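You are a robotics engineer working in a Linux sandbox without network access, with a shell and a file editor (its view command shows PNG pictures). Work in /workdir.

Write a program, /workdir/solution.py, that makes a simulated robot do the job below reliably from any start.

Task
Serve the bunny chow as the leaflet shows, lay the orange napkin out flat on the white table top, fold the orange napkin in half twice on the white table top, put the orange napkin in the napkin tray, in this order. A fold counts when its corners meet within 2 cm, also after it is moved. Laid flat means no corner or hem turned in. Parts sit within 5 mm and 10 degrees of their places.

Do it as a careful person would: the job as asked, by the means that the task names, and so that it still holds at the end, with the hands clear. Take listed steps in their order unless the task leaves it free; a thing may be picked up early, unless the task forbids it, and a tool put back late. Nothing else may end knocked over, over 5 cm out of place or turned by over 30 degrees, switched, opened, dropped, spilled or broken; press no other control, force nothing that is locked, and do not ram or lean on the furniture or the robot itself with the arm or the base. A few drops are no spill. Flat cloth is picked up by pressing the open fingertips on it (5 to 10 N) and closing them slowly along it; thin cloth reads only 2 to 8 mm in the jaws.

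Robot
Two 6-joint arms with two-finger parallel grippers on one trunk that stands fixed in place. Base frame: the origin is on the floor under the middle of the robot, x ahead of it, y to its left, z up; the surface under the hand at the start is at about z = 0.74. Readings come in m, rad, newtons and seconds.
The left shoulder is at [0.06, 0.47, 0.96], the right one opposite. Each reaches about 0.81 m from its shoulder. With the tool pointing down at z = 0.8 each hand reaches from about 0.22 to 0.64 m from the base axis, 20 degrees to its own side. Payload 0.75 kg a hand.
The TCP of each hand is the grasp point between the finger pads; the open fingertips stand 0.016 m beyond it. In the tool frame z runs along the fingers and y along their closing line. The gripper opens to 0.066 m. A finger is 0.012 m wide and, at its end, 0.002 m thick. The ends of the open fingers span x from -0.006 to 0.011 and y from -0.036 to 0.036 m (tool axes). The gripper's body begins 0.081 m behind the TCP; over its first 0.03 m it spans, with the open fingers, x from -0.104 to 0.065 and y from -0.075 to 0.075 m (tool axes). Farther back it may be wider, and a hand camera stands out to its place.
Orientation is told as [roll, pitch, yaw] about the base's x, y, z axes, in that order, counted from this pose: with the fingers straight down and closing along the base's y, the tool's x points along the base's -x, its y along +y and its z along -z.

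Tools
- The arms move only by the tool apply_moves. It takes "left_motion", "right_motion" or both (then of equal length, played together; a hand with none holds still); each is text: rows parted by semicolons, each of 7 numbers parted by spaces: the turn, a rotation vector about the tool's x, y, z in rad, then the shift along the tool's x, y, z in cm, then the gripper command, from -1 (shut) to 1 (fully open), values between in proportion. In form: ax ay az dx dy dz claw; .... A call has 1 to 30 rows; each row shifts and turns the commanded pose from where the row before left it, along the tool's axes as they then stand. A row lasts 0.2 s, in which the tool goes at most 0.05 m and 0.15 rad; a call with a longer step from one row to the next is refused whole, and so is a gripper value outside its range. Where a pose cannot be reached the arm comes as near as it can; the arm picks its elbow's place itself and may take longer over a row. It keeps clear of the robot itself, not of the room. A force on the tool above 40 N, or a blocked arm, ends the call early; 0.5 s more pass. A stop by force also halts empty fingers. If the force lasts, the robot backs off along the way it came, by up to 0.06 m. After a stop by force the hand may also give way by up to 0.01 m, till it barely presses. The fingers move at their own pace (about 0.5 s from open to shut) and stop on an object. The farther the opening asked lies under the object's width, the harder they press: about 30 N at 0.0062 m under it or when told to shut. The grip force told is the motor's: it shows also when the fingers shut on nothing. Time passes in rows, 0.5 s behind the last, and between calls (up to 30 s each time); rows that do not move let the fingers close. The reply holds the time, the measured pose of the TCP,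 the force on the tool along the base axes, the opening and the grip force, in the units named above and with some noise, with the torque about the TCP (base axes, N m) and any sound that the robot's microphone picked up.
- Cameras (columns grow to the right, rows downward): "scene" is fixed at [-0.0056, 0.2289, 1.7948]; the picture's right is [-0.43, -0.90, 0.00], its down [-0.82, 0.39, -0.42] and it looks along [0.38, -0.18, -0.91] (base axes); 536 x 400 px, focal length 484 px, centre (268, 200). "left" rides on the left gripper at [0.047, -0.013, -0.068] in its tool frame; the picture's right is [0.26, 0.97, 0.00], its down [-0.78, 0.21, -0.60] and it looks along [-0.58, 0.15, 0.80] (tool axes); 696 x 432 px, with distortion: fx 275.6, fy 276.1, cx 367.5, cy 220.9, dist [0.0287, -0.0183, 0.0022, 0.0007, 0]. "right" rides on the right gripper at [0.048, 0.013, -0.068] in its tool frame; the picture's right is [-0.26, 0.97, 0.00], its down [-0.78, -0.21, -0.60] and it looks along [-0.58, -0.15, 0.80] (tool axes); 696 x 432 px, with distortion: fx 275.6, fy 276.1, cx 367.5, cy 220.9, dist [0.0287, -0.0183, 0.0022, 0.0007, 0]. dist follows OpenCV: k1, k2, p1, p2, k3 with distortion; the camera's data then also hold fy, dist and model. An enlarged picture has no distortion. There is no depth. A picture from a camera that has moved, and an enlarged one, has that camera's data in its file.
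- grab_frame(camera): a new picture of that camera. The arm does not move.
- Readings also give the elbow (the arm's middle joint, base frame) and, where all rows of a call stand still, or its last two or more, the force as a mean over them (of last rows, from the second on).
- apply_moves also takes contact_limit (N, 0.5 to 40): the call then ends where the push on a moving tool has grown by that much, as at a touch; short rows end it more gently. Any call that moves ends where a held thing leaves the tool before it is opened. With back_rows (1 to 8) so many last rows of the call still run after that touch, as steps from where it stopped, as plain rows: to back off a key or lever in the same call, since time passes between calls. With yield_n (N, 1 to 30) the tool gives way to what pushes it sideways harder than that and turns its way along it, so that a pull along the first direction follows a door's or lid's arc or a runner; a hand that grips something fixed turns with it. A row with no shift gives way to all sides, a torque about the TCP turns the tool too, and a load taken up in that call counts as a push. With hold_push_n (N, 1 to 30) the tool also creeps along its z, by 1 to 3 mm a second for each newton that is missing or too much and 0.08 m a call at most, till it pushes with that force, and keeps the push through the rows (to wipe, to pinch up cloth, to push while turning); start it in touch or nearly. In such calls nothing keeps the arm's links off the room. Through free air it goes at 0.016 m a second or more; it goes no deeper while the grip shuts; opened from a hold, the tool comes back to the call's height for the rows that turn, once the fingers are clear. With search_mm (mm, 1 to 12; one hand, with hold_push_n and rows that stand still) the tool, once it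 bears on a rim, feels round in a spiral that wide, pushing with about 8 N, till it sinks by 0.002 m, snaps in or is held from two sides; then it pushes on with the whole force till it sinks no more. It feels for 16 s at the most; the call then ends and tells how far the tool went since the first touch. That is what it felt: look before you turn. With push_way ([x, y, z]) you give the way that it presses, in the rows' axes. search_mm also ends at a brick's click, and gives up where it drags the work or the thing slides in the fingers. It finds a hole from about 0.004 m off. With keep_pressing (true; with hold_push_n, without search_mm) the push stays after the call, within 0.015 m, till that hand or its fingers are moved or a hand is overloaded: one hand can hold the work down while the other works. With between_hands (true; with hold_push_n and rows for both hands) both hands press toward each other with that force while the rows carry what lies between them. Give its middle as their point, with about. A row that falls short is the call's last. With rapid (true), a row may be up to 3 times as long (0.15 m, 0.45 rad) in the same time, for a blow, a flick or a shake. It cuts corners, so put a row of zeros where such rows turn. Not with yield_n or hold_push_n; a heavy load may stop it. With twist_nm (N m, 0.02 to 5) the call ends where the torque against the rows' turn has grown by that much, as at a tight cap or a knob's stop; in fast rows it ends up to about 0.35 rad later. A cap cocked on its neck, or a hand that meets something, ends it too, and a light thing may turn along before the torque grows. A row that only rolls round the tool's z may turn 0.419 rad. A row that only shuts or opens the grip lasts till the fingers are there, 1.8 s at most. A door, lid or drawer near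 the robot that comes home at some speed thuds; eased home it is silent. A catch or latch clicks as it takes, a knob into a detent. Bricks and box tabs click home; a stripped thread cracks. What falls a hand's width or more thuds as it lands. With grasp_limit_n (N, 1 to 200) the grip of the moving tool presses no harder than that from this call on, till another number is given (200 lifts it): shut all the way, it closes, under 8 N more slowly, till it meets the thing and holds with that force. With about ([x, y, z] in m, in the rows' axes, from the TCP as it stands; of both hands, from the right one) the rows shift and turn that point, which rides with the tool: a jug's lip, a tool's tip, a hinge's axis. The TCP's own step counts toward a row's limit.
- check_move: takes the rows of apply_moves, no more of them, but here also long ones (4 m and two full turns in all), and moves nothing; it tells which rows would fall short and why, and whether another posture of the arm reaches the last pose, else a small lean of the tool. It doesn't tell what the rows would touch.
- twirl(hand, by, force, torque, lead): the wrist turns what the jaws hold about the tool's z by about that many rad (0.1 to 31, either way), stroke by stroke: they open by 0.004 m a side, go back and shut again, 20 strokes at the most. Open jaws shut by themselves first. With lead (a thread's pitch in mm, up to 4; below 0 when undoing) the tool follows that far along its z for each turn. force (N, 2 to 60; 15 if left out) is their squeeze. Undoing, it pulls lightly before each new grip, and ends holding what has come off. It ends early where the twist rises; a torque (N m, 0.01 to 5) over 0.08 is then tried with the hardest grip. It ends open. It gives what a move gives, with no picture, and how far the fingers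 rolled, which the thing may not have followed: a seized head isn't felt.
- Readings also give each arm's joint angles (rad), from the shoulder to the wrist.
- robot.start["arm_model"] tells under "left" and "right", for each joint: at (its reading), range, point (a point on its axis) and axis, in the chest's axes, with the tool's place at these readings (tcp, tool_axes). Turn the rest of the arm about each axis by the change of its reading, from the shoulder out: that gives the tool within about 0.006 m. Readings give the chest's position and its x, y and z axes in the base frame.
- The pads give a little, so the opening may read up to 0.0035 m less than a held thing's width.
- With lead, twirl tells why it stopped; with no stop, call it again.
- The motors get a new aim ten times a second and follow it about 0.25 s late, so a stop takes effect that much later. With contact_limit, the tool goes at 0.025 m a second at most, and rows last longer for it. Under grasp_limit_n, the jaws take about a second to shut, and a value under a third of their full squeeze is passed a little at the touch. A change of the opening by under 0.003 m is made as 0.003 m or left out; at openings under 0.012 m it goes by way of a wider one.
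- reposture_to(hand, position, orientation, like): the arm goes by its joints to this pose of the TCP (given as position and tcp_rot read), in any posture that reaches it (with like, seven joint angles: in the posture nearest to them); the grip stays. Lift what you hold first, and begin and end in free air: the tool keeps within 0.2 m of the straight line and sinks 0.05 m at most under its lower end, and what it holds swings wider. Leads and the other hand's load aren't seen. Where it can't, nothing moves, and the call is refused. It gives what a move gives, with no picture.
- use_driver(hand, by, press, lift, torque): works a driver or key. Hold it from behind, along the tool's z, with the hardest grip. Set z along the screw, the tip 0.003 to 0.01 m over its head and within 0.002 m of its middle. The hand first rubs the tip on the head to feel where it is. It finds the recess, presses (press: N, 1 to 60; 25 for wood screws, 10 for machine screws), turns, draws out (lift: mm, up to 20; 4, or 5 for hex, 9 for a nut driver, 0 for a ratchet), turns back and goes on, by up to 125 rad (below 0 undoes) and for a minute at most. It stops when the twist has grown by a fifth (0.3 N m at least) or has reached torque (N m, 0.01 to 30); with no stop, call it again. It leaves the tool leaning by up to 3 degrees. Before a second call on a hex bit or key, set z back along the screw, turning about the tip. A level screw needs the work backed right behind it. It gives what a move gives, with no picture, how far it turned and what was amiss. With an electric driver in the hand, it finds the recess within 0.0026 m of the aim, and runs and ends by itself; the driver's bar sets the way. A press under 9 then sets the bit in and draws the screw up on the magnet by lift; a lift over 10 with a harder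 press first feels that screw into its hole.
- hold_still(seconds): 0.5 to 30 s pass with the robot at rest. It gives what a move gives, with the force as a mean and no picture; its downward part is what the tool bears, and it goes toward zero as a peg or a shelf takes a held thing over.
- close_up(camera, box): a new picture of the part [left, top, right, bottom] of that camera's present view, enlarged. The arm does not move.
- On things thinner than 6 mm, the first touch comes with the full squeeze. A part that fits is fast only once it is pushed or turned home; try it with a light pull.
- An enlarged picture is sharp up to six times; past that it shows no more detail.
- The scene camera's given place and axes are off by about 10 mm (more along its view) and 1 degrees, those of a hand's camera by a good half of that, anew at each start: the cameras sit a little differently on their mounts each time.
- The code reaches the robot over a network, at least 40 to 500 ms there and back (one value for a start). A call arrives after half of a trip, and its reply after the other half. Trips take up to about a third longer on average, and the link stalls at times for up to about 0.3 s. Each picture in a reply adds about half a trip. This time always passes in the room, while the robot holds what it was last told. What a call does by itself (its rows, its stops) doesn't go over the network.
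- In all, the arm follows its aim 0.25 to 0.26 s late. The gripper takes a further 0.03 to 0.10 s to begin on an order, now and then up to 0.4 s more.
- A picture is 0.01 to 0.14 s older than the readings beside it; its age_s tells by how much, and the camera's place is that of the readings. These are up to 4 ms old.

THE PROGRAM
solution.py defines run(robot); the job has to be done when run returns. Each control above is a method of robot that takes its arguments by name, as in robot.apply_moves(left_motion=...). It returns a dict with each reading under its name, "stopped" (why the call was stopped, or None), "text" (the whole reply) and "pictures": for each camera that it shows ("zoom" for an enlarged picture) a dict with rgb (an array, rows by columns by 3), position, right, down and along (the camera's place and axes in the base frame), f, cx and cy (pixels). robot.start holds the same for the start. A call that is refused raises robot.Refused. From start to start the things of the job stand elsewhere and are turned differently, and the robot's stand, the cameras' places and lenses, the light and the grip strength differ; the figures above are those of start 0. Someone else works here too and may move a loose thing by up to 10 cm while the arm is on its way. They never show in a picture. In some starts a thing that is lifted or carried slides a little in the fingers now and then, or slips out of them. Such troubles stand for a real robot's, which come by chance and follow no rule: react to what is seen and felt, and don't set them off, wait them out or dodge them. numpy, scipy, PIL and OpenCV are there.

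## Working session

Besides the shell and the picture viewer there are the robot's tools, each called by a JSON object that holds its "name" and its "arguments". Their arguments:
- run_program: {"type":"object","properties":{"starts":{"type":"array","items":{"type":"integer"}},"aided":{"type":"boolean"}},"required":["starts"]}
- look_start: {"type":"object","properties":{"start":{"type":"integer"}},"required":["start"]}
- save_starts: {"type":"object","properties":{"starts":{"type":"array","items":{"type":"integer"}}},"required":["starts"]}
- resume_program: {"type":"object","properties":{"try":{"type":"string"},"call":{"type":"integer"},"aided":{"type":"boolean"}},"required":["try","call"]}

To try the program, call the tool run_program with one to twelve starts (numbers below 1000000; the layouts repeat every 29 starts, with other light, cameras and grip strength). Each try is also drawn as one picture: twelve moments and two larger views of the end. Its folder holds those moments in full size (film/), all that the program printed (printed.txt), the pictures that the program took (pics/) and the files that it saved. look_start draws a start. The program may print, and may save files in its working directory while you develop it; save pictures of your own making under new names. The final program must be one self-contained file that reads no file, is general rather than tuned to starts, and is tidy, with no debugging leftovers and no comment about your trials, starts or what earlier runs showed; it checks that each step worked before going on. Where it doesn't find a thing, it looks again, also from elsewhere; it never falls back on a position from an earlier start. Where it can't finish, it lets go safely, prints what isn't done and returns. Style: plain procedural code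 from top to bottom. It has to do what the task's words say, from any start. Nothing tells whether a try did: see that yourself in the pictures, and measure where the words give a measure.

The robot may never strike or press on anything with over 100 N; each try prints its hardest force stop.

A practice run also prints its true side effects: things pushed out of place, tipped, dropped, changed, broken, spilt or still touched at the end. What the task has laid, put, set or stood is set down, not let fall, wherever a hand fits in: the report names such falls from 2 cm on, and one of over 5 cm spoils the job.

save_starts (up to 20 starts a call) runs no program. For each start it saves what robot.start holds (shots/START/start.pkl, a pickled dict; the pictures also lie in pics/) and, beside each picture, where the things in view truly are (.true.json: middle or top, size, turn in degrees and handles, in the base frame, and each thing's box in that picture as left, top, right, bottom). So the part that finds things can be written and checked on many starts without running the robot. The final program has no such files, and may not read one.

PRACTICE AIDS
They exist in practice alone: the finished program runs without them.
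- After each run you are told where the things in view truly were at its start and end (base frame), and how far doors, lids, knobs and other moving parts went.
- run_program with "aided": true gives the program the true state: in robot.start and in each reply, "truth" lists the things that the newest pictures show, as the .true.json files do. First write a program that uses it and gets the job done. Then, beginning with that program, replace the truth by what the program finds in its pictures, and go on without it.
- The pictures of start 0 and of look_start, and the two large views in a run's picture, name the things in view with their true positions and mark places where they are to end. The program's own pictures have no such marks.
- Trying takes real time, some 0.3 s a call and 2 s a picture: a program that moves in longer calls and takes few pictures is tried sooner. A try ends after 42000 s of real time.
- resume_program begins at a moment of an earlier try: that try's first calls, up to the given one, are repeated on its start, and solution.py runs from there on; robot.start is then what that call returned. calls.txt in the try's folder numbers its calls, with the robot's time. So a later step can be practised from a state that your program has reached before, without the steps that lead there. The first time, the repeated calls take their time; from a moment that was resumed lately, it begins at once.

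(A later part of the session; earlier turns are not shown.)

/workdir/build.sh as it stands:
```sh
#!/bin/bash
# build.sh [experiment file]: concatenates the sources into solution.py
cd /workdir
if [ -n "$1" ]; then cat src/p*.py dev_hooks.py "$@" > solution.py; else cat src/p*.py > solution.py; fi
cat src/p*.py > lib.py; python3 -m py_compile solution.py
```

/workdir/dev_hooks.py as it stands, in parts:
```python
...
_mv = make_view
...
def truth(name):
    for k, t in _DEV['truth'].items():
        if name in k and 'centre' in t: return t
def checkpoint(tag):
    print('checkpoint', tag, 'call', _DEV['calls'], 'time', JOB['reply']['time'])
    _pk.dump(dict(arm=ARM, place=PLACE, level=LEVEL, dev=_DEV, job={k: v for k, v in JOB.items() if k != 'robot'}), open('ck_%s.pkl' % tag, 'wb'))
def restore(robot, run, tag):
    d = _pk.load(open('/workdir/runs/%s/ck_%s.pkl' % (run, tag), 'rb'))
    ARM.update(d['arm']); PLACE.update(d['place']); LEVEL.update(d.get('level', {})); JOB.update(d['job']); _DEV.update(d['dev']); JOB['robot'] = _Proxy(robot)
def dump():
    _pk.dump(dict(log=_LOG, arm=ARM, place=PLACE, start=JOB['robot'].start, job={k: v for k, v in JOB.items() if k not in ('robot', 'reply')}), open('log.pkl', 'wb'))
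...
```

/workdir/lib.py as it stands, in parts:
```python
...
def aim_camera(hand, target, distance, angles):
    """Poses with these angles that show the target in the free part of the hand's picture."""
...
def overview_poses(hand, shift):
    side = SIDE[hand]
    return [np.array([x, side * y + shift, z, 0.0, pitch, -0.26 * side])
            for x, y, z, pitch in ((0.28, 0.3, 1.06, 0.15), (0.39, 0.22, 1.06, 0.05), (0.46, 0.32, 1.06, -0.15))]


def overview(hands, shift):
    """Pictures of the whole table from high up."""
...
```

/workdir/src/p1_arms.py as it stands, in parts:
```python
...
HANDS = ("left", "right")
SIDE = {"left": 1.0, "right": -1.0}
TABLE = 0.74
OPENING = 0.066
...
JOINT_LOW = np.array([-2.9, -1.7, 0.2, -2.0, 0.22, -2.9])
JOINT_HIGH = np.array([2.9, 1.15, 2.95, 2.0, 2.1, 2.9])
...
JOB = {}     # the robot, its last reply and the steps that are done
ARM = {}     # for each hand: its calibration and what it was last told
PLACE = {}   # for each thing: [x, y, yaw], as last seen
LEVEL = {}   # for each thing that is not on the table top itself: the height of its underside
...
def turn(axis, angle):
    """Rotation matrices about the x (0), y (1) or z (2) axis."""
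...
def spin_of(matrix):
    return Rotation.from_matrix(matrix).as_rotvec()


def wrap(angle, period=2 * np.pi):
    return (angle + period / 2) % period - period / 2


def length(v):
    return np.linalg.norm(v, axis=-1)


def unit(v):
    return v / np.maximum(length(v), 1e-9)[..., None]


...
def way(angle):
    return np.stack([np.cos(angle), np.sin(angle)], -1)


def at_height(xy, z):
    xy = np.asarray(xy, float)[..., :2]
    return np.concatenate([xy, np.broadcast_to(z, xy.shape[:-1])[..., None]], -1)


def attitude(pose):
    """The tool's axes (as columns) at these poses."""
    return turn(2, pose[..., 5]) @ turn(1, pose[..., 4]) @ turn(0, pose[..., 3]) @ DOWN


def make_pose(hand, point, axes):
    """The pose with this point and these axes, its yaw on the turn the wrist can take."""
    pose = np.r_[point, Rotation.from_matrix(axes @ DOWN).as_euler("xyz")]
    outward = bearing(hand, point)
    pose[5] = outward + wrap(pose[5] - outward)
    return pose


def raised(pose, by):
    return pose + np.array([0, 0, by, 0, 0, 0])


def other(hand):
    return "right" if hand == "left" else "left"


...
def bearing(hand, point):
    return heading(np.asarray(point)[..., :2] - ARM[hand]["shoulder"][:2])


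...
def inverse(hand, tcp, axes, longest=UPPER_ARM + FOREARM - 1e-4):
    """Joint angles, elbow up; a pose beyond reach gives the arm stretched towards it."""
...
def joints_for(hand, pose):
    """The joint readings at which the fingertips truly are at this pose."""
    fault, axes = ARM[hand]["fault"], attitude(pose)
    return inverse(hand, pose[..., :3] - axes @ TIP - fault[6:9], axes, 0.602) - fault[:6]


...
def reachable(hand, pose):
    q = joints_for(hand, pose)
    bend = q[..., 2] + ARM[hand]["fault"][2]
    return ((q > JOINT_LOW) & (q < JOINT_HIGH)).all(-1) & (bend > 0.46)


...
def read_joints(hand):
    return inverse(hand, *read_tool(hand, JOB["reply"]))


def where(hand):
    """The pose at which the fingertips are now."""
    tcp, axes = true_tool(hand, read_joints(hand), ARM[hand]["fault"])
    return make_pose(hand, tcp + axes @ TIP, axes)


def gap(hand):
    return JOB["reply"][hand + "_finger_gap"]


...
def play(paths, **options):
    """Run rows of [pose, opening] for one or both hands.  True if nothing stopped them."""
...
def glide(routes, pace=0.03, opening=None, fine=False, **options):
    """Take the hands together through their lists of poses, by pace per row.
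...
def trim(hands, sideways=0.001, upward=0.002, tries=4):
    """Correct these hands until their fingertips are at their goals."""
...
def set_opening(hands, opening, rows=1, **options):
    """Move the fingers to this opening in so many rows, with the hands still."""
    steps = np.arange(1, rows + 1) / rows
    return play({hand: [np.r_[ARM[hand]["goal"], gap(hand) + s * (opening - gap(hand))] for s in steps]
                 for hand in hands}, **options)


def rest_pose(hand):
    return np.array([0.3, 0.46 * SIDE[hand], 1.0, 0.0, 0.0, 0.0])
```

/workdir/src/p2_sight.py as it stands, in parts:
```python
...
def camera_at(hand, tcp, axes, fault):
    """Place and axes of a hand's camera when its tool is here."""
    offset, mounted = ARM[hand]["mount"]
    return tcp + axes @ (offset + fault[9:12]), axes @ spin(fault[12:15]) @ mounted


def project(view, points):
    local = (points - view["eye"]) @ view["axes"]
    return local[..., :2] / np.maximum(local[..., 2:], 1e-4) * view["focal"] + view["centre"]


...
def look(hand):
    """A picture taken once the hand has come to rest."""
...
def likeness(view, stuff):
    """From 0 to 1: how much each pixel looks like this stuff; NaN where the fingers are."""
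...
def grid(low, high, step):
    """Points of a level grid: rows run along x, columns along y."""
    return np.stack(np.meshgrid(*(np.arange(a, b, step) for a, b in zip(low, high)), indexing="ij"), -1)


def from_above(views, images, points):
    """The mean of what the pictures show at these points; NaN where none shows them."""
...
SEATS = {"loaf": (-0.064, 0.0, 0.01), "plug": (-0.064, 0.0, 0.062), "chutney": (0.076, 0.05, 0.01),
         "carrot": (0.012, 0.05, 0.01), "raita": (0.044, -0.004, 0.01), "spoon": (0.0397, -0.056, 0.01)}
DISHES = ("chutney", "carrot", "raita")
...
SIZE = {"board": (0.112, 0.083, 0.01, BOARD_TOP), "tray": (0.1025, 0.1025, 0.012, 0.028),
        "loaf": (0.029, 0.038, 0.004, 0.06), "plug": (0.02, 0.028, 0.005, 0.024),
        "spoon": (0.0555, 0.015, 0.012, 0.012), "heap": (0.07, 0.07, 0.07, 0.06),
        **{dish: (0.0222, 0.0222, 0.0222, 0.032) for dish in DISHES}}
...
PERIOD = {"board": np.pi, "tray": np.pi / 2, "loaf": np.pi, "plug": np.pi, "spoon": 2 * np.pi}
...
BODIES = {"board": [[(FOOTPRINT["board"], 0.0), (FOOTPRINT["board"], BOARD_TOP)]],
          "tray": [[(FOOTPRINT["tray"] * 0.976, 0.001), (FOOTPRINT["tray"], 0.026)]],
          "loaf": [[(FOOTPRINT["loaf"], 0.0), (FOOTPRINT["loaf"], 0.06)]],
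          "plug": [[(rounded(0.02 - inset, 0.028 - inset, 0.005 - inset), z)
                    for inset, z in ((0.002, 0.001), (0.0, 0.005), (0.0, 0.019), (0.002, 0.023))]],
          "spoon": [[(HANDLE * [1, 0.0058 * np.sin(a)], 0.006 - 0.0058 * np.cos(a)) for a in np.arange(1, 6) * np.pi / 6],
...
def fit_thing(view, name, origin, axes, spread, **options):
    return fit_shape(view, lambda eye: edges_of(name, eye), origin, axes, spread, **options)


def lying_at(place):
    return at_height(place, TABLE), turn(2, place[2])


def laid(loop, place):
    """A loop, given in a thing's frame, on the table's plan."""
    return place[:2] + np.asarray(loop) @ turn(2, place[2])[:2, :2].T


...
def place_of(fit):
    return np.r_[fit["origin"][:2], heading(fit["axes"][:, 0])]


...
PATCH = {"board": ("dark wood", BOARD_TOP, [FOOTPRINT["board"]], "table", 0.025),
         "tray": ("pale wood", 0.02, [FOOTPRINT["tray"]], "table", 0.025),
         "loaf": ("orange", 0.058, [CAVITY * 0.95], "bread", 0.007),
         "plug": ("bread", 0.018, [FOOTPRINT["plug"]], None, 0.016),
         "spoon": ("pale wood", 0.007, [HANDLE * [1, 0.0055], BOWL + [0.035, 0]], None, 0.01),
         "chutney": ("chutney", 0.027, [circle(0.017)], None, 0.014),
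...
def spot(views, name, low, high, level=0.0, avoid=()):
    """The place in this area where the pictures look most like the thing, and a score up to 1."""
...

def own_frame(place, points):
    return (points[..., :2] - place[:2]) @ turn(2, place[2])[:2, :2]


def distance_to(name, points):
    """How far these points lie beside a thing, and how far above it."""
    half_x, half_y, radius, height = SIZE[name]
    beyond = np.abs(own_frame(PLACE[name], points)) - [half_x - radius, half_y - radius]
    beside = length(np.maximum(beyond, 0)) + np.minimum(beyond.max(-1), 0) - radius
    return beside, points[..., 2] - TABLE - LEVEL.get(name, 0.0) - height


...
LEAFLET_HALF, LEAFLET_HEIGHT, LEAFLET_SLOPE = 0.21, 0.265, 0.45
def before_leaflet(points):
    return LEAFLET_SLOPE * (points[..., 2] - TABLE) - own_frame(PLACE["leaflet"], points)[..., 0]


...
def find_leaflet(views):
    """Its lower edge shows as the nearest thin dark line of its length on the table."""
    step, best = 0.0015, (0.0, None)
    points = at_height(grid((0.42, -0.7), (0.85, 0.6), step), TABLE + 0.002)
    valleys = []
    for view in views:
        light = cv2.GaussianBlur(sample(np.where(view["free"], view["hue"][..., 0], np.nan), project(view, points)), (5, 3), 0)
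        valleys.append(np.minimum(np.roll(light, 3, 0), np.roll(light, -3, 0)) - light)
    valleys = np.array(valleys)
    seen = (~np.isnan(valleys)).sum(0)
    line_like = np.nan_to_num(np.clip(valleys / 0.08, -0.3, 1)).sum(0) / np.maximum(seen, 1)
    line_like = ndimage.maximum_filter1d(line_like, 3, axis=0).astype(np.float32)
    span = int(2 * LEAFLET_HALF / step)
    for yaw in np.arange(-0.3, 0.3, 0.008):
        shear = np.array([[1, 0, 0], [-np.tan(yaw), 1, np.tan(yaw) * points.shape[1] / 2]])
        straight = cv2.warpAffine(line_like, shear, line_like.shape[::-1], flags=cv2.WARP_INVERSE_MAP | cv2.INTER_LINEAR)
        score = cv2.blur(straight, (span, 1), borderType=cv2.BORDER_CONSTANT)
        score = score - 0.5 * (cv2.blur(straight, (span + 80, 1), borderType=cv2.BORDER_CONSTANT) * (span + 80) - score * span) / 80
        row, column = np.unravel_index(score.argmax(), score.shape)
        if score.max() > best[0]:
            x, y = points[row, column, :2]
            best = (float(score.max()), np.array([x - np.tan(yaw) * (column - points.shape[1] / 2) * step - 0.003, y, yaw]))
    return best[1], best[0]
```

```bash
cd /workdir; python3 - <<'E'
s=open('src/p2_sight.py').read()
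s=s.replace('''        valleys.append(np.minimum(np.roll(light, 3, 0), np.roll(light, -3, 0)) - light)
    valleys = np.array(valleys)''','''        beside = np.minimum(light[:-6], light[6:])
        valleys.append((beside - light[3:-3]) * (beside > -0.6))
    valleys, points = np.array(valleys), points[3:-3]''')
s=s.replace('''def own_frame(''','''def without(view, bodies):
    """The free part of a picture, less these (name, origin, axes) bodies."""
    free = view["free"].astype(np.uint8)
    for name, origin, axes in bodies:
        for rings in BODIES[name]:
            points = origin + np.vstack([at_height(loop, z) for loop, z in rings]) @ axes.T
            outline = cv2.convexHull(np.clip(project(view, points), -3000, 3000).astype(np.int32))
            cv2.fillConvexPoly(free, outline, 0)
            cv2.polylines(free, [outline], True, 0, 9)
    return free > 0


def body_of(name):
    origin, axes = lying_at(PLACE[name])
    return name, origin + [0, 0, LEVEL.get(name, 0.0)], axes


def measure(view, name, reach, held=()):
    """Find a thing within this reach of its last place and fit its edges.  Gives the fit, if it is sound."""
    places, level = [PLACE[name]], LEVEL.get(name, 0.0)
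    if reach:
        others = [thing for thing in PLACE if thing in SIZE and thing not in (name, "heap") and name != "board"]
        guess, score = spot([view], name, PLACE[name][:2] - reach, PLACE[name][:2] + reach, level, () if level else others)
        if name != "spoon":
            guess[2] = PLACE[name][2] + wrap(guess[2] - PLACE[name][2], PERIOD.get(name, 1e-9))
        places += [guess] * (score > 0.2)
    on_top = [body_of(part) for part in LEVEL if name == "board" or (name, part) == ("loaf", "plug")]
    free = without(view, [*held, *on_top])
    fits = [fit_thing(view, name, at_height(place, TABLE + level), turn(2, place[2]), [0.01, 0.01, 0.002, 0.008, 0.008, 0.1],
                      reaches=(14, 8, 4, 2, 2), free=free) for place in places]
    fit = max(fits, key=lambda fit: fit["met"])
    if fit["share"] < 0.5 or fit["met"] < (70 if name in ("board", "tray") else 25):
        return None
    settle(name, place_of(fit))
    return fit


def settle(name, place):
    """Note a thing's place; the parts on the board go with the board."""
    if name == "board":
        for part in LEVEL:
            PLACE[part] = np.r_[laid(own_frame(PLACE[name], PLACE[part]), place), PLACE[part][2] + place[2] - PLACE[name][2]]
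    PLACE[name] = place


def own_frame(''')
open('src/p2_sight.py','w').write(s)
E
cat > src/p4_room.py <<'E'


# ---------------------------------------------------------------- keeping clear

# The hand's body as boxes of (x from, x to, half y, back from, back to), counted from the fingertips.
HAND_BOXES = ((-0.04, 0.028, 0.078, 0.088, 0.122), (0.028, 0.062, 0.024, 0.085, 0.11),
              (-0.12, -0.04, 0.027, 0.11, 0.155), (-0.043, 0.025, 0.04, 0.13, 0.21))
DECK_FRONT, DECK_TOP = 0.16, 0.9


def hand_points(opening):
    """Points on the hand's surface in the tool's axes, the fingers' ends left out."""
    points = [(x, sign * (opening / 2 + y), -back) for back in (0.008, 0.018, 0.03, 0.045, 0.06, 0.075)
              for x in (-0.005 - 0.4 * back, 0.0, 0.005 + 0.26 * back)
              for y in (0.09 * back, 0.002 + min(0.42 * back, 0.028)) for sign in (-1, 1)]
    for low, high, half, *backs in HAND_BOXES:
        points += [(x, y, -back) for x in np.linspace(low, high, 3) for y in np.linspace(-half, half, 2 + int(half / 0.015))
                   for back in backs]
    return np.array(points)


def clearance(poses, points, skip=()):
    """For each pose, how near these points of the hand come to anything."""
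    points = poses[..., None, :3] + points @ np.swapaxes(attitude(poses), -1, -2)
    gaps = [points[..., 2] - TABLE + 0.012, np.maximum(points[..., 0] - DECK_FRONT + 0.01, points[..., 2] - DECK_TOP)]
    gaps += [np.maximum(*distance_to(name, points)) for name in PLACE if name in SIZE and name not in skip]
    if "leaflet" in PLACE:
        aside = np.abs(own_frame(PLACE["leaflet"], points)[..., 1]) - LEAFLET_HALF
        gaps.append(np.max([0.9 * before_leaflet(points), aside, points[..., 2] - TABLE - LEAFLET_HEIGHT], 0) - 0.004)
    return np.min(gaps, 0).min(-1)


def unwound(hand, poses):
    """These poses, with each yaw on the turn that the wrist can take."""
    poses, outward = np.array(poses, float), bearing(hand, poses)
    poses[..., 5] = outward + wrap(poses[..., 5] - outward)
    return poses


def strain(hand, poses):
    """0 where the arm is at ease, rising to 1 near its limits and to 100 beyond them."""
    q = joints_for(hand, poses)
    room = np.minimum(q - JOINT_LOW, JOINT_HIGH - q).min(-1)
    return np.where(reachable(hand, poses), np.maximum(np.clip(1 - room / 0.2, 0, 1), np.clip(2 - q[..., 2] / 0.4, 0, 1)), 100.0)


def backed(poses, by):
    """These poses, drawn back along the fingers."""
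    poses = np.array(poses, float)
    poses[..., :3] -= by * attitude(poses)[..., 2]
    return poses


def combinations(*choices):
    return np.stack(np.meshgrid(*choices, indexing="ij"), -1).reshape(-1, len(choices))


def travel(hand, goal, opening=None, load=None, skip=(), pace=0.03):
    """Go to a pose over whatever lies between; load holds points of what the hand carries."""
    start = ARM[hand]["goal"]
    points = np.vstack([hand_points(OPENING if load is None else gap(hand)), [[0, 0, 0]] if load is None else load])
    best = (-1.0, None)
    for height, pull in combinations(max(start[2], goal[2]) + np.arange(0, 0.15, 0.015), [0.0, 0.1]):
        first, last = np.r_[start[:2], height, start[3:]], np.r_[goal[:2], height, goal[3:]]
        middle = (first + last) / 2
        middle[0] = max(middle[0] - pull, min(middle[0], 0.32))
        room = clearance(np.vstack([np.linspace(first, middle, 12)[1:], np.linspace(middle, last, 12)[:-1]]), points, skip).min()
        if room > best[0] + 0.003:
            best = (room, [first, middle, last, goal] if pull else [first, last, goal])
        if room > 0.028:
            break
    return glide({hand: best[1]}, pace, opening)


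def park(hand):
    if length(ARM[hand]["goal"] - rest_pose(hand)) > 0.01:
        travel(hand, rest_pose(hand))


def view_pose(hand, target, distance, yaw=None):
    """A clear pose from which the hand's camera looks down on this point as steeply as it can."""
    target = at_height(target, TABLE)
    yaw = bearing(hand, target) / 2 if yaw is None else yaw
    angles = combinations([-0.3, 0.0, 0.3], np.arange(-0.7, 0.55, 0.1), yaw + np.arange(-1.2, 1.3, 0.3))
    poses = unwound(hand, aim_camera(hand, target, distance, angles))
    eyes, _ = camera_at(hand, poses[:, :3], attitude(poses), ARM[hand]["fault"])
    cost = (length(unit(eyes - target)[:, :2]) * 3 + np.abs(angles[:, 0]) + np.abs(angles[:, 2] - yaw) * 0.4 + strain(hand, poses)
            + 50 * (clearance(poses, hand_points(OPENING)) < 0.035) + 50 * (poses[:, 2] < TABLE + 0.09))
    return poses[cost.argmin()]


def nearer_hand(point):
    return "left" if point[1] > 0.05 else "right"


def look_at(hand, target, distance, **carrying):
    park(other(hand))
    travel(hand, view_pose(hand, target, distance), **(carrying or {"opening": OPENING}))
    return look(hand)


# ---------------------------------------------------------------- touching down

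def push_felt(hand):
    return JOB["reply"][hand + "_wrist_force"][2] - ARM[hand]["idle"]


def keep_lag(hand):
    """Let the command stay as far ahead of the joints as it is now."""
    ARM[hand]["lead"] = np.clip(inverse(hand, *ARM[hand]["aim"]) - read_joints(hand), -0.06, 0.06)


def lower(poses, heights):
    """Come down to these poses through these heights, making up for the joints' lag at each."""
    for step, height in enumerate(heights):
        if step:
            for hand in poses:
                keep_lag(hand)
        glide({hand: raised(pose, height) for hand, pose in poses.items()}, pace=0.012, fine=step > 0)
        if not step:
            for hand in poses:
                ARM[hand]["idle"] = JOB["reply"][hand + "_wrist_force"][2]


def press(hands, force, deepest=0.004):
    """Lean the shoulders on until the hands push down with this force, or have sunk that far below their goals."""
    for _ in range(8):
        weak = [hand for hand in hands if push_felt(hand) < force - 1 and where(hand)[2] > ARM[hand]["goal"][2] - deepest]
        if not weak:
            return
        for hand in weak:
            ARM[hand]["lead"][1] += np.clip((force - push_felt(hand)) / 700, 0.002, 0.012)
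        play({hand: [np.r_[ARM[hand]["goal"], ARM[hand]["opening"]]] * 2 for hand in weak})
E
cat > src/p5_serve.py <<'E'


# ---------------------------------------------------------------- serving

GRIP = {"loaf": 9, "plug": 7, "chutney": 12, "carrot": 12, "raita": 12, "spoon": 12}
HOVER = 0.05


def find_things(views):
    """Find the leaflet and all loose parts in pictures of the whole table."""
    place, score = find_leaflet(views)
    if score > 0.25:
        PLACE["leaflet"] = place
    for name in SEATS:
        if name not in LEVEL:
            PLACE.pop(name, None)
    for name in SEATS:
        if name not in LEVEL:
            place, score = spot(views, name, (0.15, -0.75), (0.75, 0.4), avoid=[thing for thing in PLACE if thing in SIZE and thing != "heap"])
            if score > 0.35:
                PLACE[name] = place
    heap = find_cloth(views, (0.15, -0.4), (0.8, 0.7))
    if heap is not None:
        PLACE["heap"] = np.r_[heap.mean(0), 0.0]


def find_cloth(views, low, high, step=0.003):
    """The outline of the largest piece of orange cloth in this area."""
    points = at_height(grid(low, high, step), TABLE + 0.002)
    mask = np.nan_to_num(from_above(views, [likeness(view, "cloth") for view in views], points)) > 0.5
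    for name in PLACE:
        if name in PATCH:
            mask &= distance_to(name, points)[0] > 0
    mask = cv2.morphologyEx(mask.astype(np.uint8), cv2.MORPH_OPEN, np.ones((3, 3), np.uint8))
    loops = cv2.findContours(mask, cv2.RETR_EXTERNAL, cv2.CHAIN_APPROX_NONE)[0]
    loop = max(loops, key=cv2.contourArea, default=None)
    if loop is None or cv2.contourArea(loop) * step ** 2 < 0.007:
        return None
    return points[loop[:, 0, 1], loop[:, 0, 0], :2]


def look_again(name):
    """Search for a part that is not where it was: first around there, then all over the table."""
    if name in PLACE and measure(look_at(nearer_hand(PLACE[name]), PLACE[name], 0.3), name, 0.14):
        return True
    for shift in (0.03, -0.04):
        for hand in HANDS:
            travel(hand, overview_poses(hand, shift * SIDE[hand])[0])
        find_things(overview(HANDS, shift))
        if name in PLACE and measure(look_at(nearer_hand(PLACE[name]), PLACE[name], 0.22), name, 0.04):
            return True
    return False


def seat_of(name):
    """Where a part belongs, as [x, y, yaw]; the plug goes by the loaf that it closes."""
    if name == "plug":
        return PLACE["loaf"]
    return np.r_[laid(SEATS[name][:2], PLACE["board"]), PLACE["board"][2]]


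def grasps_of(name):
    """Ways to hold a part, as rows of the hand's pose in the part's frame and the width held."""
    pitches, across = np.arange(-0.8, 0.81, 0.1), [-np.pi / 2, np.pi / 2]
    if name == "loaf":
        return combinations([0], [0], [0.038], [-0.07, 0, 0.07], pitches, across, [0.058])
    if name == "plug":
        return np.vstack([combinations([0], [0], [0.0145], [-0.12, 0, 0.12], pitches, yaws, [width])
                          for yaws, width in ((across, 0.04), ([0, np.pi], 0.056))])
    if name == "spoon":
        return combinations([-0.04, -0.028, -0.015, 0.0], [0], [0.0028], [-0.2, 0, 0.2], pitches[2:-2], [0, np.pi], [0.011])
    return combinations([0], [0], [0.017], [0], pitches, np.arange(24) * np.pi / 12, [0.0415])


def holding_poses(hand, grasps, place, level):
    return unwound(hand, np.c_[laid(grasps[:, :2], place), TABLE + level + grasps[:, 2], grasps[:, 3:5], grasps[:, 5] + place[2]])


def awkwardness(hand, poses, opening, skip):
    """The cost of working at these poses: 100 or more where they are out of reach or touch something."""
    cost = np.maximum(strain(hand, poses), strain(hand, backed(poses, HOVER)) / 2) + strain(hand, raised(poses, HOVER)) // 100 * 2
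    fit = cost < 50
    room = np.minimum(*(clearance(p[fit], hand_points(opening), skip) for p in (poses, backed(poses, 0.025))))
    cost[fit] += np.clip(1 - room / 0.014, 0, 9) ** 2 * 6 + 100 * (room < 0)
    return np.where(fit, cost, 200.0)


def seat_choices(name):
    """Rows of the turns about the vertical, and about the spoon's handle, that a part may have over its seat."""
    turns = np.arange(0, 2 * np.pi, PERIOD.get(name, np.pi / 12))
    return combinations(turns, np.arange(-0.6, 0.61, 0.1) if name == "spoon" else [0.0])


def seat_costs(hand, name, grasps):
    """For each of these grasps and each seat choice, the cost of putting the part in its place."""
    costs = []
    for yaw, roll in seat_choices(name):
        poses = holding_poses(hand, grasps, seat_of(name) + [0, 0, yaw], SEATS[name][2] + 0.004 * (name == "spoon"))
        poses[:, 3] += roll * np.cos(grasps[:, 5])
        costs.append(awkwardness(hand, poses, grasps[:, 6].max() + 0.007, (name, "board") + ("loaf",) * (name == "plug")) + 4 * abs(roll))
    return np.array(costs).T


def wide_enough(width):
    return min(OPENING, width + (0.013 if width < 0.02 else 0.02))


def plan_part(name):
    """The hand and grasp that suit both the part's place and its seat best."""
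    best = (100.0, None, None)
    for hand in HANDS:
        for width in np.unique(grasps_of(name)[:, 6]):
            grasps = grasps_of(name)[grasps_of(name)[:, 6] == width]
            cost = awkwardness(hand, holding_poses(hand, grasps, PLACE[name], LEVEL.get(name, 0.0)), wide_enough(width),
                               (name,) + (("board", "loaf")[:1 + (name == "plug")] if name in LEVEL else ()))
            cost += 6 * np.abs(grasps[:, 3]) + 2 * np.abs(grasps[:, 4]) + (hand == "left") + (width == 0.056)
            few = np.argsort(cost)[:40]
            cost = cost[few] + seat_costs(hand, name, grasps[few]).min(1)
            if cost.min() < best[0]:
                best = (cost.min(), hand, grasps[few[cost.argmin()]])
    return best[1:]


def pick_up(name):
    """Take a part.  Gives the hand, the grasp and the part's pose in the tool's frame, or None."""
    for _ in range(4):
        hand, grasp = plan_part(name)
        if hand is None:
            return None
        park(other(hand))
        planned = holding_poses(hand, grasp[None], PLACE[name], LEVEL.get(name, 0.0))[0]
        travel(hand, backed(planned, HOVER + SIZE[name][3] - grasp[2]), OPENING)
        yaw = PLACE[name][2]
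        if not measure(look(hand), name, 0.03):
            if not look_again(name):
                return None
            continue
        if name in DISHES:
            PLACE[name][2] = yaw
        pose = holding_poses(hand, grasp[None], PLACE[name], LEVEL.get(name, 0.0))[0]
        if length(pose[:2] - planned[:2]) < 0.012 and abs(pose[5] - planned[5]) < 0.25:
            break
    else:
        return None
    glide({hand: backed(pose, SIZE[name][3] - grasp[2] + 0.012)}, pace=0.012, opening=wide_enough(grasp[6]))
    trim([hand], sideways=0.0015, upward=0.004, tries=2)
    glide({hand: pose}, pace=0.008, fine=True)
    trim([hand], sideways=0.002, upward=0.001 if name == "spoon" else 0.002, tries=3)
    set_opening([hand], 0.0, grasp_limit_n=GRIP[name])
    set_opening([hand], 0.0)
    if not -0.0055 < gap(hand) - grasp[6] < 0.004:
        let_go(hand, grasp[6])
        return None
    _, origin, axes = body_of(name)
    now = where(hand)
    hold = attitude(now).T @ (origin - now[:3]), attitude(now).T @ axes
    hold[0][1] = -grasp[2] * -hold[1][1, 2]
    LEVEL.pop(name, None)
    glide({hand: raised(pose, 0.035)}, pace=0.012)
    return hand, grasp, hold


def let_go(hand, width):
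    set_opening([hand], min(OPENING, width + 0.008), 2)
    glide({hand: backed(ARM[hand]["goal"], HOVER + 0.02)}, pace=0.012)


def pose_for(hand, hold, origin, axes):
    """The hand's pose at which what it holds has this origin and these axes."""
    tool = axes @ hold[1].T
    return make_pose(hand, origin - tool @ hold[0], tool)


def seat_pose(hand, name, hold, choice):
    place = seat_of(name) + [0, 0, choice[0]]
    axes = turn(2, place[2]) @ turn(0, choice[1])
    pivot = np.array([0, 0, 0.006])
    return pose_for(hand, hold, at_height(place, TABLE + SEATS[name][2]) + pivot - axes @ pivot, axes)


def see_held(view, name, hold):
    """Fit the part between the fingers.  Gives its pose in the tool's frame, or None if it is not there."""
    tip, tool = view["tool"]
    fits = [fit_thing(view, name, tip + tool @ (hold[0] + shift), tool @ hold[1], [0.004, 0.004, 0.003, 0.03, 0.03, 0.06],
                      reaches=(24, 14, 8, 4, 3)) for shift in ([0, 0, 0], [0, 0, 0.006], [0.005, 0, 0], [-0.005, 0, 0])]
    fit = max(fits, key=lambda fit: fit["met"])
    print('   held', name, fit['met'], round(fit['share'], 2), ((tool.T @ (fit["origin"] - tip) - hold[0]) * 1e3).round(1), np.degrees(spin_of(tool.T @ fit['axes'] @ hold[1].T)).round(1))
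    return (tool.T @ (fit["origin"] - tip), tool.T @ fit["axes"]) if fit["share"] > 0.35 and fit["met"] > 15 else None


def put_in_place(name, hand, grasp, hold):
    """Carry the held part over its seat, aim it by sight and set it down.  False if it is lost on the way."""
    base = "loaf" if name == "plug" else "board"
    load = hold[0] + np.vstack([at_height(loop[::2], z) for rings in BODIES[name] for loop, z in rings]) @ hold[1].T
    carrying = dict(load=load, skip=(name,), pace=0.025)
    for _ in range(4):
        choice = seat_choices(name)[seat_costs(hand, name, grasp[None])[0].argmin()]
        planned = seat_pose(hand, name, hold, choice)
        travel(hand, raised(planned, 0.04), **carrying)
        if gap(hand) < grasp[6] / 2:
            return False
        view = look(hand)
        hold = see_held(view, name, hold) or hold
        held = [(name, view["tool"][0] + view["tool"][1] @ hold[0], view["tool"][1] @ hold[1])]
        if not measure(view, base, 0.0, held):
            view = look_at(hand, PLACE["board"], 0.33, **carrying)
            measure(view, "board", 0.14, [(name, view["tool"][0] + view["tool"][1] @ hold[0], view["tool"][1] @ hold[1])])
            continue
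        pose = seat_pose(hand, name, hold, choice)
        print('   aim', ((pose - planned) * 1e3).round(1))
        if length(pose[:2] - planned[:2]) < 0.012:
            break
    else:
        pose = planned
    pose = raised(pose, 0.004 * (name == "spoon"))
    lower({hand: pose}, [0.02, 0.011])
    trim([hand], sideways=0.0006, upward=0.003, tries=4)
    print('   trimmed', ((where(hand) - pose) * 1e3).round(1))
    glide({hand: raised(pose, 0.004)}, pace=0.004, fine=True)
    print('   in', ((where(hand) - pose) * 1e3).round(1), round(push_felt(hand), 1))
    glide({hand: pose}, pace=0.004, fine=True)
    print('   down', ((where(hand) - pose) * 1e3).round(1), round(push_felt(hand), 1))
    press([hand], 3.0)
    print('   pressed', ((where(hand) - pose) * 1e3).round(1), round(push_felt(hand), 1))
    LEVEL[name], PLACE[name] = SEATS[name][2], seat_of(name) + [0, 0, choice[0]]
    let_go(hand, grasp[6])
    return True


def seat_error(hand, name):
    """Look at a part that was just put down: how far is it from its seat?"""
    set_opening([hand], OPENING)
    view = look(hand)
    measure(view, "board", 0.0)
    fit = measure(view, name, 0.0)
    if not fit:
        return None
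    return own_frame(seat_of(name), PLACE[name]), wrap(PLACE[name][2] - seat_of(name)[2], PERIOD.get(name, 1e-9)), fit['origin'][2] - TABLE, fit['share']
E
cat >> dev_hooks.py <<'E'
_NM={'loaf':'curry','plug':'plug','spoon':'spoon','chutney':'chutney','carrot':'carrot','raita':'raita'}
def seat_truth(n):
    b,t=truth('board'),truth(_NM[n]);B=np.r_[b['centre'][:2],np.radians(b['yaw'])]
    print('   TRUE',n,((own_frame(B,np.array(t['centre']))-SEATS[n][:2])*1e3).round(1),'yaw',round(np.degrees(wrap(np.radians(t['yaw'])-B[2],PERIOD.get(n,1e-9)))),'tilt',t['tilt'],t['foot_top_z'])
E
cat > e7.py <<'E'
def run(robot):
    RUN='041_start1'
    restore(robot,RUN,'survey')
    try:
        L=_pk.load(open('/workdir/runs/%s/log.pkl'%RUN,'rb'))['log'][:6];rep=JOB['reply'];vs=[]
        for e in L: JOB['reply']=e['reply'];vs.append(_mv(e['hand'],e['picture']))
        JOB['reply']=rep;find_things(vs);print(PLACE)
        for n in SEATS:
            JOB['tag']=n;r=pick_up(n)
            if r is None: print('no pick',n);continue
            print(n,r[0],r[1],'gap',gap(r[0]),JOB['reply']['time'])
            put_in_place(n,*r);print('   seen',seat_error(r[0],n));seat_truth(n)
        checkpoint('served')
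    finally: dump()
E
./build.sh e7.py
```

```text
(no output)
```

{"name": "resume_program", "arguments": {"try": "041_start1", "call": 50, "aided": true}}

```text
start 1: the program ran to its end; ended at 347 s after 148 calls; force stops 0; side effects: none; picture: runs/045_start1/film.png
truly, at the start (base frame, m): serving board middle [0.341, -0.168, 0.748], turned -96.0 degrees; curry-filled loaf middle [0.492, -0.443, 0.77], turned 79.0 degrees; bread plug middle [0.586, 0.037, 0.752], turned -86.0 degrees; sambal spoon middle [0.469, -0.121, 0.746], turned 88.0 degrees; carrot sambal dish middle [0.535, -0.325, 0.756], turned -18.0 degrees; chutney dish middle [0.553, -0.059, 0.756], turned -13.0 degrees; raita dish middle [0.334, -0.352, 0.756], turned 115.0 degrees; orange napkin middle [0.475, 0.188, 0.755], its own corners [[0.447, 0.202, 0.74], [0.418, 0.111, 0.76], [0.496, 0.051, 0.741], [0.566, 0.292, 0.741]], 38% lying open; white table top top [0.556, 0.04, 0.74], turned -90.0 degrees; tray top [0.38, 0.401, 0.745], turned -88.0 degrees; leaflet middle [0.769, -0.151, 0.873], turned -91.0 degrees; napkin tray middle [0.38, 0.401, 0.754], turned -88.0 degrees
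truly, at the end (base frame, m): serving board middle [0.34, -0.169, 0.748], turned -97.0 degrees; curry-filled loaf middle [0.492, -0.445, 0.77], turned 79.0 degrees; bread plug middle [0.586, 0.037, 0.752], turned -86.0 degrees; sambal spoon middle [0.28, -0.196, 0.758], turned -97.0 degrees; carrot sambal dish middle [0.387, -0.187, 0.765], turned -68.0 degrees; chutney dish middle [0.381, -0.25, 0.765], turned -110.0 degrees; raita dish middle [0.331, -0.211, 0.769], turned -179.0 degrees; orange napkin middle [0.475, 0.188, 0.755], its own corners [[0.447, 0.202, 0.74], [0.418, 0.111, 0.76], [0.496, 0.051, 0.741], [0.566, 0.292, 0.741]], 38% lying open; white table top top [0.556, 0.04, 0.74], turned -90.0 degrees; tray top [0.38, 0.401, 0.745], turned -88.0 degrees; napkin tray middle [0.38, 0.401, 0.754], turned -88.0 degrees
et': array([ 0.6693, -0.145 , -0.028 ]), 'loaf': array([ 0.49 , -0.442,  1.4  ]), 'plug': array([0.582, 0.04 , 1.7  ]), 'chutney': array([ 0.55 , -0.056,  0.   ]), 'carrot': array([ 0.534, -0.322,  0.   ]), 'raita': array([ 0.332, -0.352,  0.   ]), 'spoon': array([ 0.468, -0.118,  1.5  ]), 'heap': array([0.497 , 0.1837, 0.    ])}
no pick loaf
no pick plug
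chutney right [0.     0.     0.017  0.     0.5    4.1888 0.0415] gap 0.0385 129.0
   held chutney 52 0.52 [ 2.7  0.  -1.7] [-0.2  0.4 -0. ]
   aim [-1.1  1.5 -2.8 -3.2 -7.  -2.3]
   trimmed [-0.1 -0.3 10.5  5.8 -1.3  8.3]
   in [-0.  -0.7  5.1  3.5  1.9  3.9] 2.7
   down [ 0.7 -0.3  5.   1.1  9.3  8.6] 13.3
   pressed [ 0.7 -0.3  5.   1.1  9.3  8.6] 13.3
   seen (array([-0.0007, -0.0006]), np.float64(-2.5652015636649578e-11), np.float64(0.010019951127270499), np.float64(0.6693548387096774))
   TRUE chutney [-0.7  1.6] yaw 0 tilt 0 [0.749, 0.781]
carrot right [ 0.      0.      0.017   0.     -0.      5.236   0.0415] gap 0.0406 178.3
   held carrot 17 0.4 [ 0.8 -0.1 -1.8] [0.1 1.  0.4]
   aim [ -1.2  -1.   -1.8   1.2 -18.   11.4]
   trimmed [ -3.7  -3.4   6.3  -8.9 -13.6   0.9]
   in [-1.4 -1.1  6.7 -2.  -1.5  1.5] -3.4
   down [-0.3  0.7  6.5  4.   5.4  1.1] -1.4
   pressed [-1.4 -0.5 -1.8 -1.4 -1.9  0.8] 3.3
   seen None
   TRUE carrot [-0.9 -1.3] yaw 0 tilt 0 [0.749, 0.781]
raita right [ 0.      0.      0.017   0.     -0.      1.8326  0.0415] gap 0.0423 229.9
   held raita 38 0.43 [ 3.5  0.  -2.4] [0.5 0.3 0. ]
   aim [-2.6  1.5 -2.3  8.2 -5.5  4. ]
   trimmed [ 0.3  0.1  9.1  1.2 -0.1  2.9]
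   in [  2.7   2.7   9.4 -12.    8.7   3. ] -1.0
   down [  3.7   3.6   7.2 -14.9  11.8   3.8] 2.3
   pressed [  3.7   3.6   7.2 -14.9  11.8   3.8] 2.3
   seen None
   TRUE raita [-1.2  0.2] yaw 0 tilt 14 [0.747, 0.79]
spoon right [-0.04    0.      0.0028  0.     -0.      3.1416  0.011 ] gap 0.0109 276.7
   held spoon 34 0.81 [ 0.7  0.1 -2.4] [ 0.1 -0.2 -0.4]
   held spoon 34 0.81 [ 0.2  0.  -0.3] [ 0. -0. -0.]
   held spoon 32 0.78 [0.  0.  0.1] [0.  0.1 0.3]
   held spoon 31 0.76 [ 2.1 -0.4  2.4] [ 0.2 -0.3 -0.5]
   trimmed [-0.3 -0.2  9.   0.1 -0.1  5. ]
   in [  1.    2.4   6.5  -7.1 -11.9   2.4] -0.1
   down [  0.4   2.9   3.   -7.4 -11.5  -0.9] 4.1
   pressed [  0.4   2.9   3.   -7.4 -11.5  -0.9] 4.1
   seen (array([-0.006 , -0.0005]), np.float64(-0.005932002549740023), np.float64(0.012552783214276109), np.float64(1.0))
   TRUE spoon [-5.6 -0.3] yaw 0 tilt 4 [0.748, 0.768]
checkpoint served call 198 time 345.5
```

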